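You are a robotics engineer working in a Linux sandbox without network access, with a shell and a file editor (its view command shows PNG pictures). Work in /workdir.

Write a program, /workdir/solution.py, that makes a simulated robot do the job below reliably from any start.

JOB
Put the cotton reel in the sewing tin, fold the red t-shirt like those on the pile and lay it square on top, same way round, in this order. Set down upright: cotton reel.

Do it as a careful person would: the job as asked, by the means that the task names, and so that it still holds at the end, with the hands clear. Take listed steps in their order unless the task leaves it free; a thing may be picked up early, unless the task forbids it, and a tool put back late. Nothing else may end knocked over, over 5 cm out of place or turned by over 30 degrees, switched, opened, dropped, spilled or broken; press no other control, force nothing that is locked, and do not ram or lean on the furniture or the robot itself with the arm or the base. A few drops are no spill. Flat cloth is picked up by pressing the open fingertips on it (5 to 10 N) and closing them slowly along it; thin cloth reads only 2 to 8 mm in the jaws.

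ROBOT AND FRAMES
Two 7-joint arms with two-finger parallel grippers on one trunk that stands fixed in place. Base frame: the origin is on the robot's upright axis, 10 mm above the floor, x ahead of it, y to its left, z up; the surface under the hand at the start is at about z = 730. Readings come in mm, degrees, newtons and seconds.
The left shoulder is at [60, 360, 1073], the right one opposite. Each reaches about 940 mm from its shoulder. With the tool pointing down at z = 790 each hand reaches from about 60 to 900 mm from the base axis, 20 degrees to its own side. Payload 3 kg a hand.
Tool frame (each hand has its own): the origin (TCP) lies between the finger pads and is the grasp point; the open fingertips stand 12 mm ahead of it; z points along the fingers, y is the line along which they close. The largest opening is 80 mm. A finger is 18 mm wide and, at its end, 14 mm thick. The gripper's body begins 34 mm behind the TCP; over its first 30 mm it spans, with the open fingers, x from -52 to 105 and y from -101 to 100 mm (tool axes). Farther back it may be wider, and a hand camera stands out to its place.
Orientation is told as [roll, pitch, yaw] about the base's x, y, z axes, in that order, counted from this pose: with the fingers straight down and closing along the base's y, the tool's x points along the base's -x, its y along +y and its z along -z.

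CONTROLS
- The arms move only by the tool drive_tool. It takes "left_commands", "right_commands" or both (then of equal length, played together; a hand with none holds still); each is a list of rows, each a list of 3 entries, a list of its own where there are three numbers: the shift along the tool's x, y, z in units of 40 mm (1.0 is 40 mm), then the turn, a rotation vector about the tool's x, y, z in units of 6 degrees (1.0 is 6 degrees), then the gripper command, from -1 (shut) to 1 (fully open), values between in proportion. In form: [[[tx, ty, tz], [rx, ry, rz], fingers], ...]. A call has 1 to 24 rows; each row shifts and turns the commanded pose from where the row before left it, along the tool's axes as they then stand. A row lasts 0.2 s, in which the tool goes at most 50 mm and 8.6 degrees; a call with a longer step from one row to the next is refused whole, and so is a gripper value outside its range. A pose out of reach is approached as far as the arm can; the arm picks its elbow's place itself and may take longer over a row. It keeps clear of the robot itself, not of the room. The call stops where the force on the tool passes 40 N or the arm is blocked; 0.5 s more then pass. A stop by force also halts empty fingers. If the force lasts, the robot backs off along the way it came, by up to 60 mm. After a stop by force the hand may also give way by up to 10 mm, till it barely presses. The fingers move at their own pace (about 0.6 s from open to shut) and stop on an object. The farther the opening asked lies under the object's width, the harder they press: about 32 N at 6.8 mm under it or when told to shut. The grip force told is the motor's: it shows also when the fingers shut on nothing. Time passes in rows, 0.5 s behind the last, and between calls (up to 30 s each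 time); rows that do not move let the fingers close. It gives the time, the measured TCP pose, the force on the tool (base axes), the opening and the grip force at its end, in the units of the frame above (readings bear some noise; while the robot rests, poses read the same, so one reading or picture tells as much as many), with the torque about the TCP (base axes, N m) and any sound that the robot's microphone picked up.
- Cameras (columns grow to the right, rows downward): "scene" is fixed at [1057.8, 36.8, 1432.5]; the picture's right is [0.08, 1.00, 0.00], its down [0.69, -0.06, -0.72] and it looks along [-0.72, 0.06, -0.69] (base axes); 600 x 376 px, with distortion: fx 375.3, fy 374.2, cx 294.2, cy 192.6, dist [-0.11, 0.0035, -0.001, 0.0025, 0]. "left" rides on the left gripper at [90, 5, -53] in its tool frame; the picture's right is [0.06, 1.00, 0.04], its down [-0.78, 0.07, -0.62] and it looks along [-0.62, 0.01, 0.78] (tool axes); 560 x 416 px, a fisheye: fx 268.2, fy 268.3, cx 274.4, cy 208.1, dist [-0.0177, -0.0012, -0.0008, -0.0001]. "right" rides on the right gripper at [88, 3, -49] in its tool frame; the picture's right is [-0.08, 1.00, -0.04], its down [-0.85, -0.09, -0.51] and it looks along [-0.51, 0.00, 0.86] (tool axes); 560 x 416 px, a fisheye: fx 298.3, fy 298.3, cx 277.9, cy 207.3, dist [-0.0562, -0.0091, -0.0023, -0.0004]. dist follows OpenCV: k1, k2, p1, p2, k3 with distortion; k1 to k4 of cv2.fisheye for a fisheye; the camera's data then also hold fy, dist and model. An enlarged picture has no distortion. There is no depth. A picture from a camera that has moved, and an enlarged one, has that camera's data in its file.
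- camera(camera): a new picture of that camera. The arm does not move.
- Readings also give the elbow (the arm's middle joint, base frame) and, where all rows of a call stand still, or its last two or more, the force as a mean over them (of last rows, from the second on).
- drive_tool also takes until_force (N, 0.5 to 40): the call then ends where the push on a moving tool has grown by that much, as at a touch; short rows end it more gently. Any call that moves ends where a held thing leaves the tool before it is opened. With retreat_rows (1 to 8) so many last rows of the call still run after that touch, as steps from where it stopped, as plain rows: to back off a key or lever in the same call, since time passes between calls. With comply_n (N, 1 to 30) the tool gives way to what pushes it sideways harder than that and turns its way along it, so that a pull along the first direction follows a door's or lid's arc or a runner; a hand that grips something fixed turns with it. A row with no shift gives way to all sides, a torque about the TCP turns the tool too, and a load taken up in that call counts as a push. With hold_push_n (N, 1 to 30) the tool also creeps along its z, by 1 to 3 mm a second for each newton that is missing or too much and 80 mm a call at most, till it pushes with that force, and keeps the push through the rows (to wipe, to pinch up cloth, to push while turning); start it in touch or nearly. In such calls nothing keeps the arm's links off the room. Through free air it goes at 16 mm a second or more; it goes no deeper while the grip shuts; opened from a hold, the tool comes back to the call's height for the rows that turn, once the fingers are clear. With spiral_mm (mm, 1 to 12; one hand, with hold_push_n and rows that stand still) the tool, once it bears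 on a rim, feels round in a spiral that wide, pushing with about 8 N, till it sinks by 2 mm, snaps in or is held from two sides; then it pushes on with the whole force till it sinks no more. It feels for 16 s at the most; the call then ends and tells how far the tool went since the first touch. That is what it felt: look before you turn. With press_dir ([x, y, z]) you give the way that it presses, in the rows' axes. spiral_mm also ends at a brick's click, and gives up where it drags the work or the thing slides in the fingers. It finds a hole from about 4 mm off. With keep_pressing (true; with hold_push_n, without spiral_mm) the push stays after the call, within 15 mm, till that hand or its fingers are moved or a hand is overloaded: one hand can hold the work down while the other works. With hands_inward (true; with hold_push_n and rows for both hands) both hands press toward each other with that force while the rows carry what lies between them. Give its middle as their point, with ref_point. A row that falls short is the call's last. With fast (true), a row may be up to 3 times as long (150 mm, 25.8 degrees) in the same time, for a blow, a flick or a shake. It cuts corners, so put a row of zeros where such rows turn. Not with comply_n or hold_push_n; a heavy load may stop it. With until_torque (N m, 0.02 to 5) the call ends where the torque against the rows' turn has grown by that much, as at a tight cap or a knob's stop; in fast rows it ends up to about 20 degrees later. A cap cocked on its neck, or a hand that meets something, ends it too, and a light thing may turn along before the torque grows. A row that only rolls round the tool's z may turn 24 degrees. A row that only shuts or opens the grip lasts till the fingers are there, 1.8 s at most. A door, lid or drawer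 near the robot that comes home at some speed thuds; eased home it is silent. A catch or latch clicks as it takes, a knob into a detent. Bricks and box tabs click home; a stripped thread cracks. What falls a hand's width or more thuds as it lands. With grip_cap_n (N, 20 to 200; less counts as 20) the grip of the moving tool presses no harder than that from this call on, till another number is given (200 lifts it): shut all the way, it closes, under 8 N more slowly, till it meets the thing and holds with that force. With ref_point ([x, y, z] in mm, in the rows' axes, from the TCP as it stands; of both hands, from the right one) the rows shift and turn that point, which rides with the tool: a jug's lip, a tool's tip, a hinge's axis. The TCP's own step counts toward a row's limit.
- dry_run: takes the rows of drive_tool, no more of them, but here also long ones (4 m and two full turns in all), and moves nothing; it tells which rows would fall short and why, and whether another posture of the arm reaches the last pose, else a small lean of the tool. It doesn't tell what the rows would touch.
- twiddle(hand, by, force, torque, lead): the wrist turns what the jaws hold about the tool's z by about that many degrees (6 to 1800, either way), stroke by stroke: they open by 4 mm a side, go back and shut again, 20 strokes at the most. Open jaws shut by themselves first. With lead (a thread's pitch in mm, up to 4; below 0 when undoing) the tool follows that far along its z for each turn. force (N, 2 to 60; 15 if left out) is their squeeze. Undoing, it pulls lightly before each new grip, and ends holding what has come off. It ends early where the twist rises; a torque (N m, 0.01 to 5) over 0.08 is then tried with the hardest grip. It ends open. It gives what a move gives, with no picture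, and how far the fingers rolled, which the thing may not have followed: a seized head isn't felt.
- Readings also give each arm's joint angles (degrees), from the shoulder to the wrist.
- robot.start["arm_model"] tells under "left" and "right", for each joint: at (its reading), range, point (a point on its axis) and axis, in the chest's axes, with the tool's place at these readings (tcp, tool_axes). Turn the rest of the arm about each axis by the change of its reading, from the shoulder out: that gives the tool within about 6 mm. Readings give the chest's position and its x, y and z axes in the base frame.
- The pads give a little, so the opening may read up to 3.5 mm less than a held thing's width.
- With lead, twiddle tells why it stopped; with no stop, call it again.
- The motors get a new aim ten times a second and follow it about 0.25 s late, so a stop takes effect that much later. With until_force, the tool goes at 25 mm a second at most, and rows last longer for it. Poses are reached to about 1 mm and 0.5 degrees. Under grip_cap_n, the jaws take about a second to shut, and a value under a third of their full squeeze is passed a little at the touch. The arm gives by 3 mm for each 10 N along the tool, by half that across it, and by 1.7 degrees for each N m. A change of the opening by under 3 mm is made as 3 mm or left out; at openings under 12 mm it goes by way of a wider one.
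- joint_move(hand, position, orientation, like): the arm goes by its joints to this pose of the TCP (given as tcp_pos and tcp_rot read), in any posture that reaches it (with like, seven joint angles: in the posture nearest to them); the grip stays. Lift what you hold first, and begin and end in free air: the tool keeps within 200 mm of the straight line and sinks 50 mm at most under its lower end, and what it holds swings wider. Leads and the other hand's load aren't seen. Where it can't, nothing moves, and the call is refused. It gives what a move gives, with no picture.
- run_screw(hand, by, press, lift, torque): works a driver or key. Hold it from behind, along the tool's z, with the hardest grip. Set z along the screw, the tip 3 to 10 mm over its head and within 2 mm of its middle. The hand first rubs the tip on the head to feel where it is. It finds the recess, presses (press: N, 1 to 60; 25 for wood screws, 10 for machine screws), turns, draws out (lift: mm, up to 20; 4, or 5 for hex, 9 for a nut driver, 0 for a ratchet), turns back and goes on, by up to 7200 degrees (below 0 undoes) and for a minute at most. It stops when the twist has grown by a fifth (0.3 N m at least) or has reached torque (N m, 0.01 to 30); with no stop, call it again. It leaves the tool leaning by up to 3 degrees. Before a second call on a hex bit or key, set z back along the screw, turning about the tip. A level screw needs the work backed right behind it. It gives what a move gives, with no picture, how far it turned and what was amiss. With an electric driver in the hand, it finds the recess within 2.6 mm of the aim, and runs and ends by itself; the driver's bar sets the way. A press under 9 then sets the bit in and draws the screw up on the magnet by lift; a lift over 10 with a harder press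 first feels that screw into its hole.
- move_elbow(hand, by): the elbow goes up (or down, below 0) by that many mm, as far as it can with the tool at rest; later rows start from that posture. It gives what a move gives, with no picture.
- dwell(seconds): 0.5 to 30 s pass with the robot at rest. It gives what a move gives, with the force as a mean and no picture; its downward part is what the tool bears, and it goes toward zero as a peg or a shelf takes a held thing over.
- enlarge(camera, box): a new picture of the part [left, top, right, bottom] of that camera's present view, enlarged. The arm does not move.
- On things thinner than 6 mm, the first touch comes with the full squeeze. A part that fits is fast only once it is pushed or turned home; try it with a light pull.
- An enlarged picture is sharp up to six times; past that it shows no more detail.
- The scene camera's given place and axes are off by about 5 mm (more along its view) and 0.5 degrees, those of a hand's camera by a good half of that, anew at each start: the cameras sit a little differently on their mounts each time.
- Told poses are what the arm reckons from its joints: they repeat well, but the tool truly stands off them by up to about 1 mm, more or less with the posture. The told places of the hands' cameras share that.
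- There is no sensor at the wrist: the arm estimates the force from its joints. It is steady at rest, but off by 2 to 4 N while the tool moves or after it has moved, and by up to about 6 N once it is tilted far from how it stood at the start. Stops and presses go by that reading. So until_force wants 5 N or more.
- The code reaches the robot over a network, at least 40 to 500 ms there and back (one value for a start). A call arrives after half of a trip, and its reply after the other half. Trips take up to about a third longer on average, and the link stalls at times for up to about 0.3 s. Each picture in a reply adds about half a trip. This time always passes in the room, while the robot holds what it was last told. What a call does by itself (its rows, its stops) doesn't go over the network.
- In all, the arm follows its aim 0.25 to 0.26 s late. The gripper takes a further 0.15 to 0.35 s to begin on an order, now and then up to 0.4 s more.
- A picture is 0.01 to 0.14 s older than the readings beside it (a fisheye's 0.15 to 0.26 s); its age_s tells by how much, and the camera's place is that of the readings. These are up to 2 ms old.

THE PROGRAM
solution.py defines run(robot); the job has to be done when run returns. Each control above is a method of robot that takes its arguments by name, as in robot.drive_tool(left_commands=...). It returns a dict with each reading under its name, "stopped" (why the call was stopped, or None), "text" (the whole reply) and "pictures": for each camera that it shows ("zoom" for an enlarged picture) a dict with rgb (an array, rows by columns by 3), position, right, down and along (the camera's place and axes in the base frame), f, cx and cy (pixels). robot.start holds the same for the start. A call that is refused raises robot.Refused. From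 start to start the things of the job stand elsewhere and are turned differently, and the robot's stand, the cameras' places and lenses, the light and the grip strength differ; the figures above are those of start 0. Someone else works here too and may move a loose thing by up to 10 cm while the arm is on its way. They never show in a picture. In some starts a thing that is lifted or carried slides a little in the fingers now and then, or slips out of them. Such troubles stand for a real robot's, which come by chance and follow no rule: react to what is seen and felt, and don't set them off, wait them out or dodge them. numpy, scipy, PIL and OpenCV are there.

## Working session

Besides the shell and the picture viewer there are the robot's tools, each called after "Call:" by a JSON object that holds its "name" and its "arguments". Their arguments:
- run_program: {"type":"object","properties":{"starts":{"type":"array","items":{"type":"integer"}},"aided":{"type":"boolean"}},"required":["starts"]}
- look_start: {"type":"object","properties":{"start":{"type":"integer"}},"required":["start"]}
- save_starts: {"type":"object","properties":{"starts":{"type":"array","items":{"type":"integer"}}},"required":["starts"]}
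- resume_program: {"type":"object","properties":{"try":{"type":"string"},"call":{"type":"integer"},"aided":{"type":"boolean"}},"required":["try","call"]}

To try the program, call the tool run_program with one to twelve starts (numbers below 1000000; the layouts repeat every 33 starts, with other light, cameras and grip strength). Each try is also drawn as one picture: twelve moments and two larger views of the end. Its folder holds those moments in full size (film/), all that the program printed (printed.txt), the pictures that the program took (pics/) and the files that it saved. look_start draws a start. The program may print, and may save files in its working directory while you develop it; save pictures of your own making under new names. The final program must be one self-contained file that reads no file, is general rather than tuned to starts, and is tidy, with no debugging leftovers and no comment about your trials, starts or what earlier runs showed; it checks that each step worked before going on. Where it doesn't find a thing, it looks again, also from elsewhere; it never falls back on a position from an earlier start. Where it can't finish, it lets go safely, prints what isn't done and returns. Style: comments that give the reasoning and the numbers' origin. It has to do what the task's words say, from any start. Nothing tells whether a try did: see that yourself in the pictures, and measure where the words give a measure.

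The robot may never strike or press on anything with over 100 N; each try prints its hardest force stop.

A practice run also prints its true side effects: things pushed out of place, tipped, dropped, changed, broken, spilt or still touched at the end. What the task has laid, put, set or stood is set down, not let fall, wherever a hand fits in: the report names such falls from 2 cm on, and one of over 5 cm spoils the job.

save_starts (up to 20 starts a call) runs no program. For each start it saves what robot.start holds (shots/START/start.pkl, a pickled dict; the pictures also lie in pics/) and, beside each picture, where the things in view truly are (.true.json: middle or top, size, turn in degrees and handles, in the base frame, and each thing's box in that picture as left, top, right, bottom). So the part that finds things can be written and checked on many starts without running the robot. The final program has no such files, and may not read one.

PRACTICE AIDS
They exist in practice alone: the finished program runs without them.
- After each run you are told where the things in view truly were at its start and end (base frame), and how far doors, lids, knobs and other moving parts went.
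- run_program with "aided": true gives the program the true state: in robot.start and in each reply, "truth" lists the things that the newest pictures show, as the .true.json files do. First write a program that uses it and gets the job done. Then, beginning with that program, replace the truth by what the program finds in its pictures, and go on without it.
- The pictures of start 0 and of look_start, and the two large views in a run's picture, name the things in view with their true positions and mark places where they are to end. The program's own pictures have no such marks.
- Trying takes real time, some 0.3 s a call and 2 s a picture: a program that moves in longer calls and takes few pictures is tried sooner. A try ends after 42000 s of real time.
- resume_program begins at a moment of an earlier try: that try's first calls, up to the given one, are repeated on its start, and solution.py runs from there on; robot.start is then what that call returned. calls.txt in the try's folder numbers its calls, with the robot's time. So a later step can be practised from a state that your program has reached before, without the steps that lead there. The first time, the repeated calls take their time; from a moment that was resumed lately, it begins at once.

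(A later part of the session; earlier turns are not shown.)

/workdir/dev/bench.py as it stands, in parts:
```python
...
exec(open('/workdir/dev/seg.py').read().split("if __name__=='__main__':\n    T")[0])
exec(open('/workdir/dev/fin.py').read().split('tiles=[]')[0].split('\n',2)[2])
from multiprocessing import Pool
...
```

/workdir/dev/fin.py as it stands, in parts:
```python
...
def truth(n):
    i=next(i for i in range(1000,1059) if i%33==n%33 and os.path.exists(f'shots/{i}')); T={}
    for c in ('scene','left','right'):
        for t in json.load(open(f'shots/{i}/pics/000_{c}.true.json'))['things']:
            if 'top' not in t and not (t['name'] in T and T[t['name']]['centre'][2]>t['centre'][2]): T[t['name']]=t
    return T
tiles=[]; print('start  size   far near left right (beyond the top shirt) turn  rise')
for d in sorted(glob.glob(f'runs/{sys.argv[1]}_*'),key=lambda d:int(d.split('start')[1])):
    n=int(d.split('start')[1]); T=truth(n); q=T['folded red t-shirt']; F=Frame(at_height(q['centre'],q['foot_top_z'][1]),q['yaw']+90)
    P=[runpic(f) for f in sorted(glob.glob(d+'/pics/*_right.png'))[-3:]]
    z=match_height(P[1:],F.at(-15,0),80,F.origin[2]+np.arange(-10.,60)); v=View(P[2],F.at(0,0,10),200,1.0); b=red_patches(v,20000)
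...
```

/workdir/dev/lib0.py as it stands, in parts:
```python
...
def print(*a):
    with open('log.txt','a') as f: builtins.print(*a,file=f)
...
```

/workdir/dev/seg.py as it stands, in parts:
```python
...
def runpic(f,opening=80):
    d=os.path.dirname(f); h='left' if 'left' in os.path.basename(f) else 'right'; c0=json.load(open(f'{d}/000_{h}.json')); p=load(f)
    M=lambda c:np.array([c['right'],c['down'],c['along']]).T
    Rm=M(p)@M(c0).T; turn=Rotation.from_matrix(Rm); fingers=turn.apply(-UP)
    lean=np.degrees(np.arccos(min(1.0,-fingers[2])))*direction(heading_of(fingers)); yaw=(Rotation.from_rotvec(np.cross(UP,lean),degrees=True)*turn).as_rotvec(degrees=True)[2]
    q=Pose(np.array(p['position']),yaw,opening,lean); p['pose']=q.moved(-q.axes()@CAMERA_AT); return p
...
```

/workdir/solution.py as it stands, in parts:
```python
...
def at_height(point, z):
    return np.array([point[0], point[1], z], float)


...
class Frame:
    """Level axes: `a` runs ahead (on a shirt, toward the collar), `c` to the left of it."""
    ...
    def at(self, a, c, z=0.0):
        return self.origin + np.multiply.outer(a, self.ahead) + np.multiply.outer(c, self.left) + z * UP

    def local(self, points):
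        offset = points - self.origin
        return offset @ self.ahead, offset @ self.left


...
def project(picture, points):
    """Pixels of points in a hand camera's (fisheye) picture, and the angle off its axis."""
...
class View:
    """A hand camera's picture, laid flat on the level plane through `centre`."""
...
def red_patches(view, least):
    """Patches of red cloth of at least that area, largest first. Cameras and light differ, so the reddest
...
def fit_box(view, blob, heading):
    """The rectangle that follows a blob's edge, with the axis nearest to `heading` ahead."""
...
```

```bash
cd /workdir; cat > dev/stick.py <<'EOF'
# python3 dev/stick.py NNN : how far anything stands out of the laid shirt's own rectangle (median of each side)
src=open('/workdir/dev/fin.py').read().split("tiles=[]")[0]; exec(src)
tiles=[]; print('start  out: far near left right')
for d in sorted(glob.glob(f'runs/{sys.argv[1]}_*'),key=lambda d:int(d.split('start')[1])):
    n=int(d.split('start')[1]); q=truth(n)['folded red t-shirt']; F=Frame(at_height(q['centre'],q['foot_top_z'][1]),q['yaw']+90)
    p=runpic(sorted(glob.glob(d+'/pics/*_right.png'))[-1]); v=View(p,F.at(0,0,10),200,1.0); b=red_patches(v,20000)[0]
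    B=fit_box(v,b,F.heading); a,c=B.local(v.points[b]); out=[]; sides=[]
    for x,y in((a,c),(-a,c),(c,a),(-c,a)):
        prof=[x[np.abs(y-t)<2].max() for t in range(-80,81,4)]; sides.append(np.median(prof)); out.append(x.max()-sides[-1])
    print('%4d      '%n+' '.join('%4.0f'%o for o in out))
    A,C=np.meshgrid(np.arange(160,-160,-1.),np.arange(150,-150,-1.),indexing='ij'); u,w,_=project(p,B.at(A,C))
    im=cv2.remap(np.asarray(p['rgb']),u.astype('f'),w.astype('f'),cv2.INTER_CUBIC); im=np.clip(im*(200/np.percentile(im[...,0],90)),0,255).astype('uint8')
    for m,col in((0,(0,255,0)),(15,(255,255,0))):
        cv2.rectangle(im,(int(150-sides[2]-m),int(160-sides[0]-m)),(int(150+sides[3]+m),int(160+sides[1]+m)),col)
    cv2.putText(im,str(n),(2,13),0,.45,(255,255,255)); tiles.append(im)
Image.fromarray(np.concatenate([np.concatenate(tiles[i:i+4],1) for i in range(0,len(tiles),4)])).save('/tmp/stick.png')
EOF
python3 dev/stick.py 057; for d in runs/057_*; do cmp $d/solution.py solution.py; done; echo checked
```

```text
start  out: far near left right
 246        10    7    7   10
 247        10    3    8    4
 248         7    4    4    5
 249        11    3    5    7
 250         8    2    2    5
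 251        10    2    2    2
 252        10    2    2    7
 253         6    2    4    5
 254         9    3    9    6
 255         8    2    8    7
 256         6    3    4    4
 277        11    2    9    7
checked
```

View /tmp/stick.png

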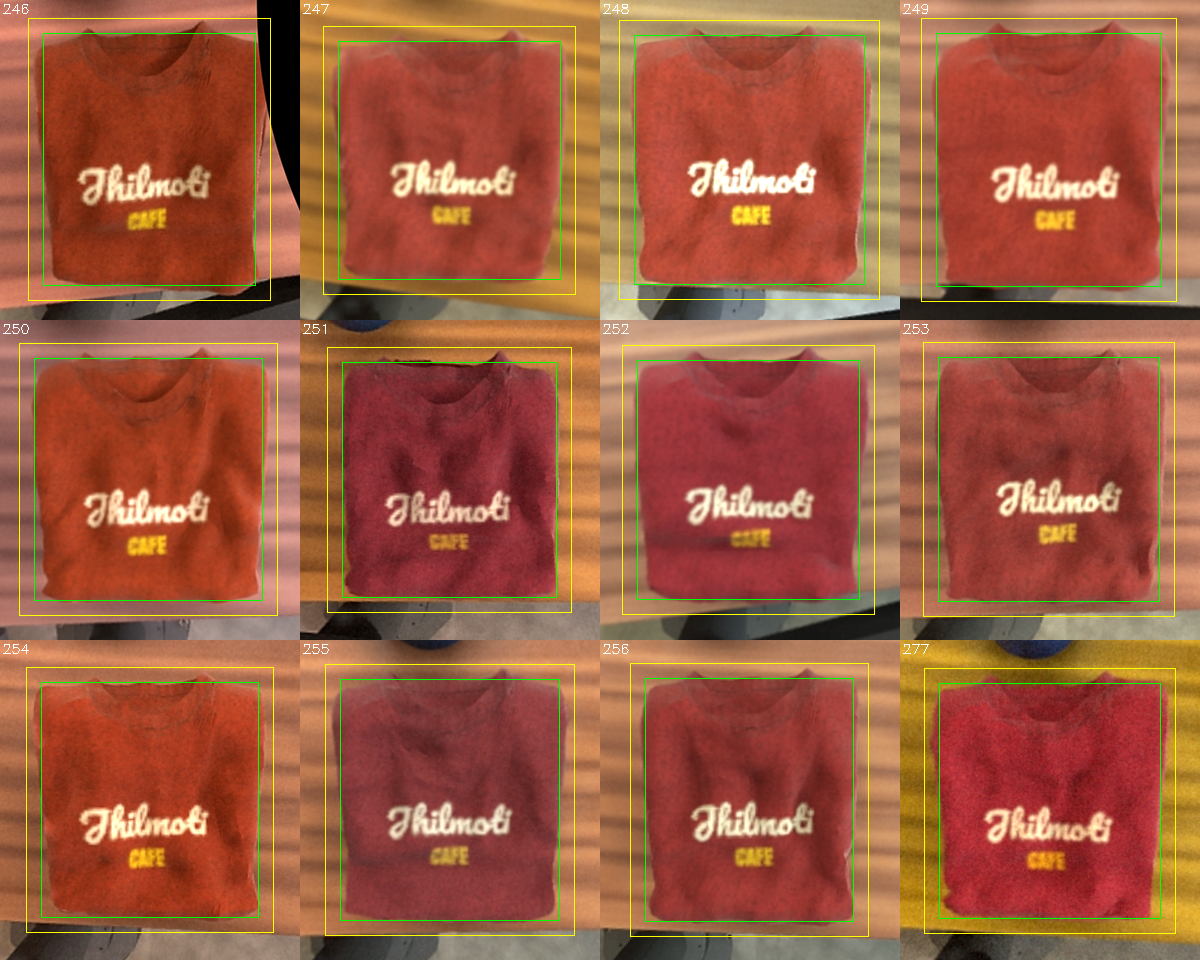

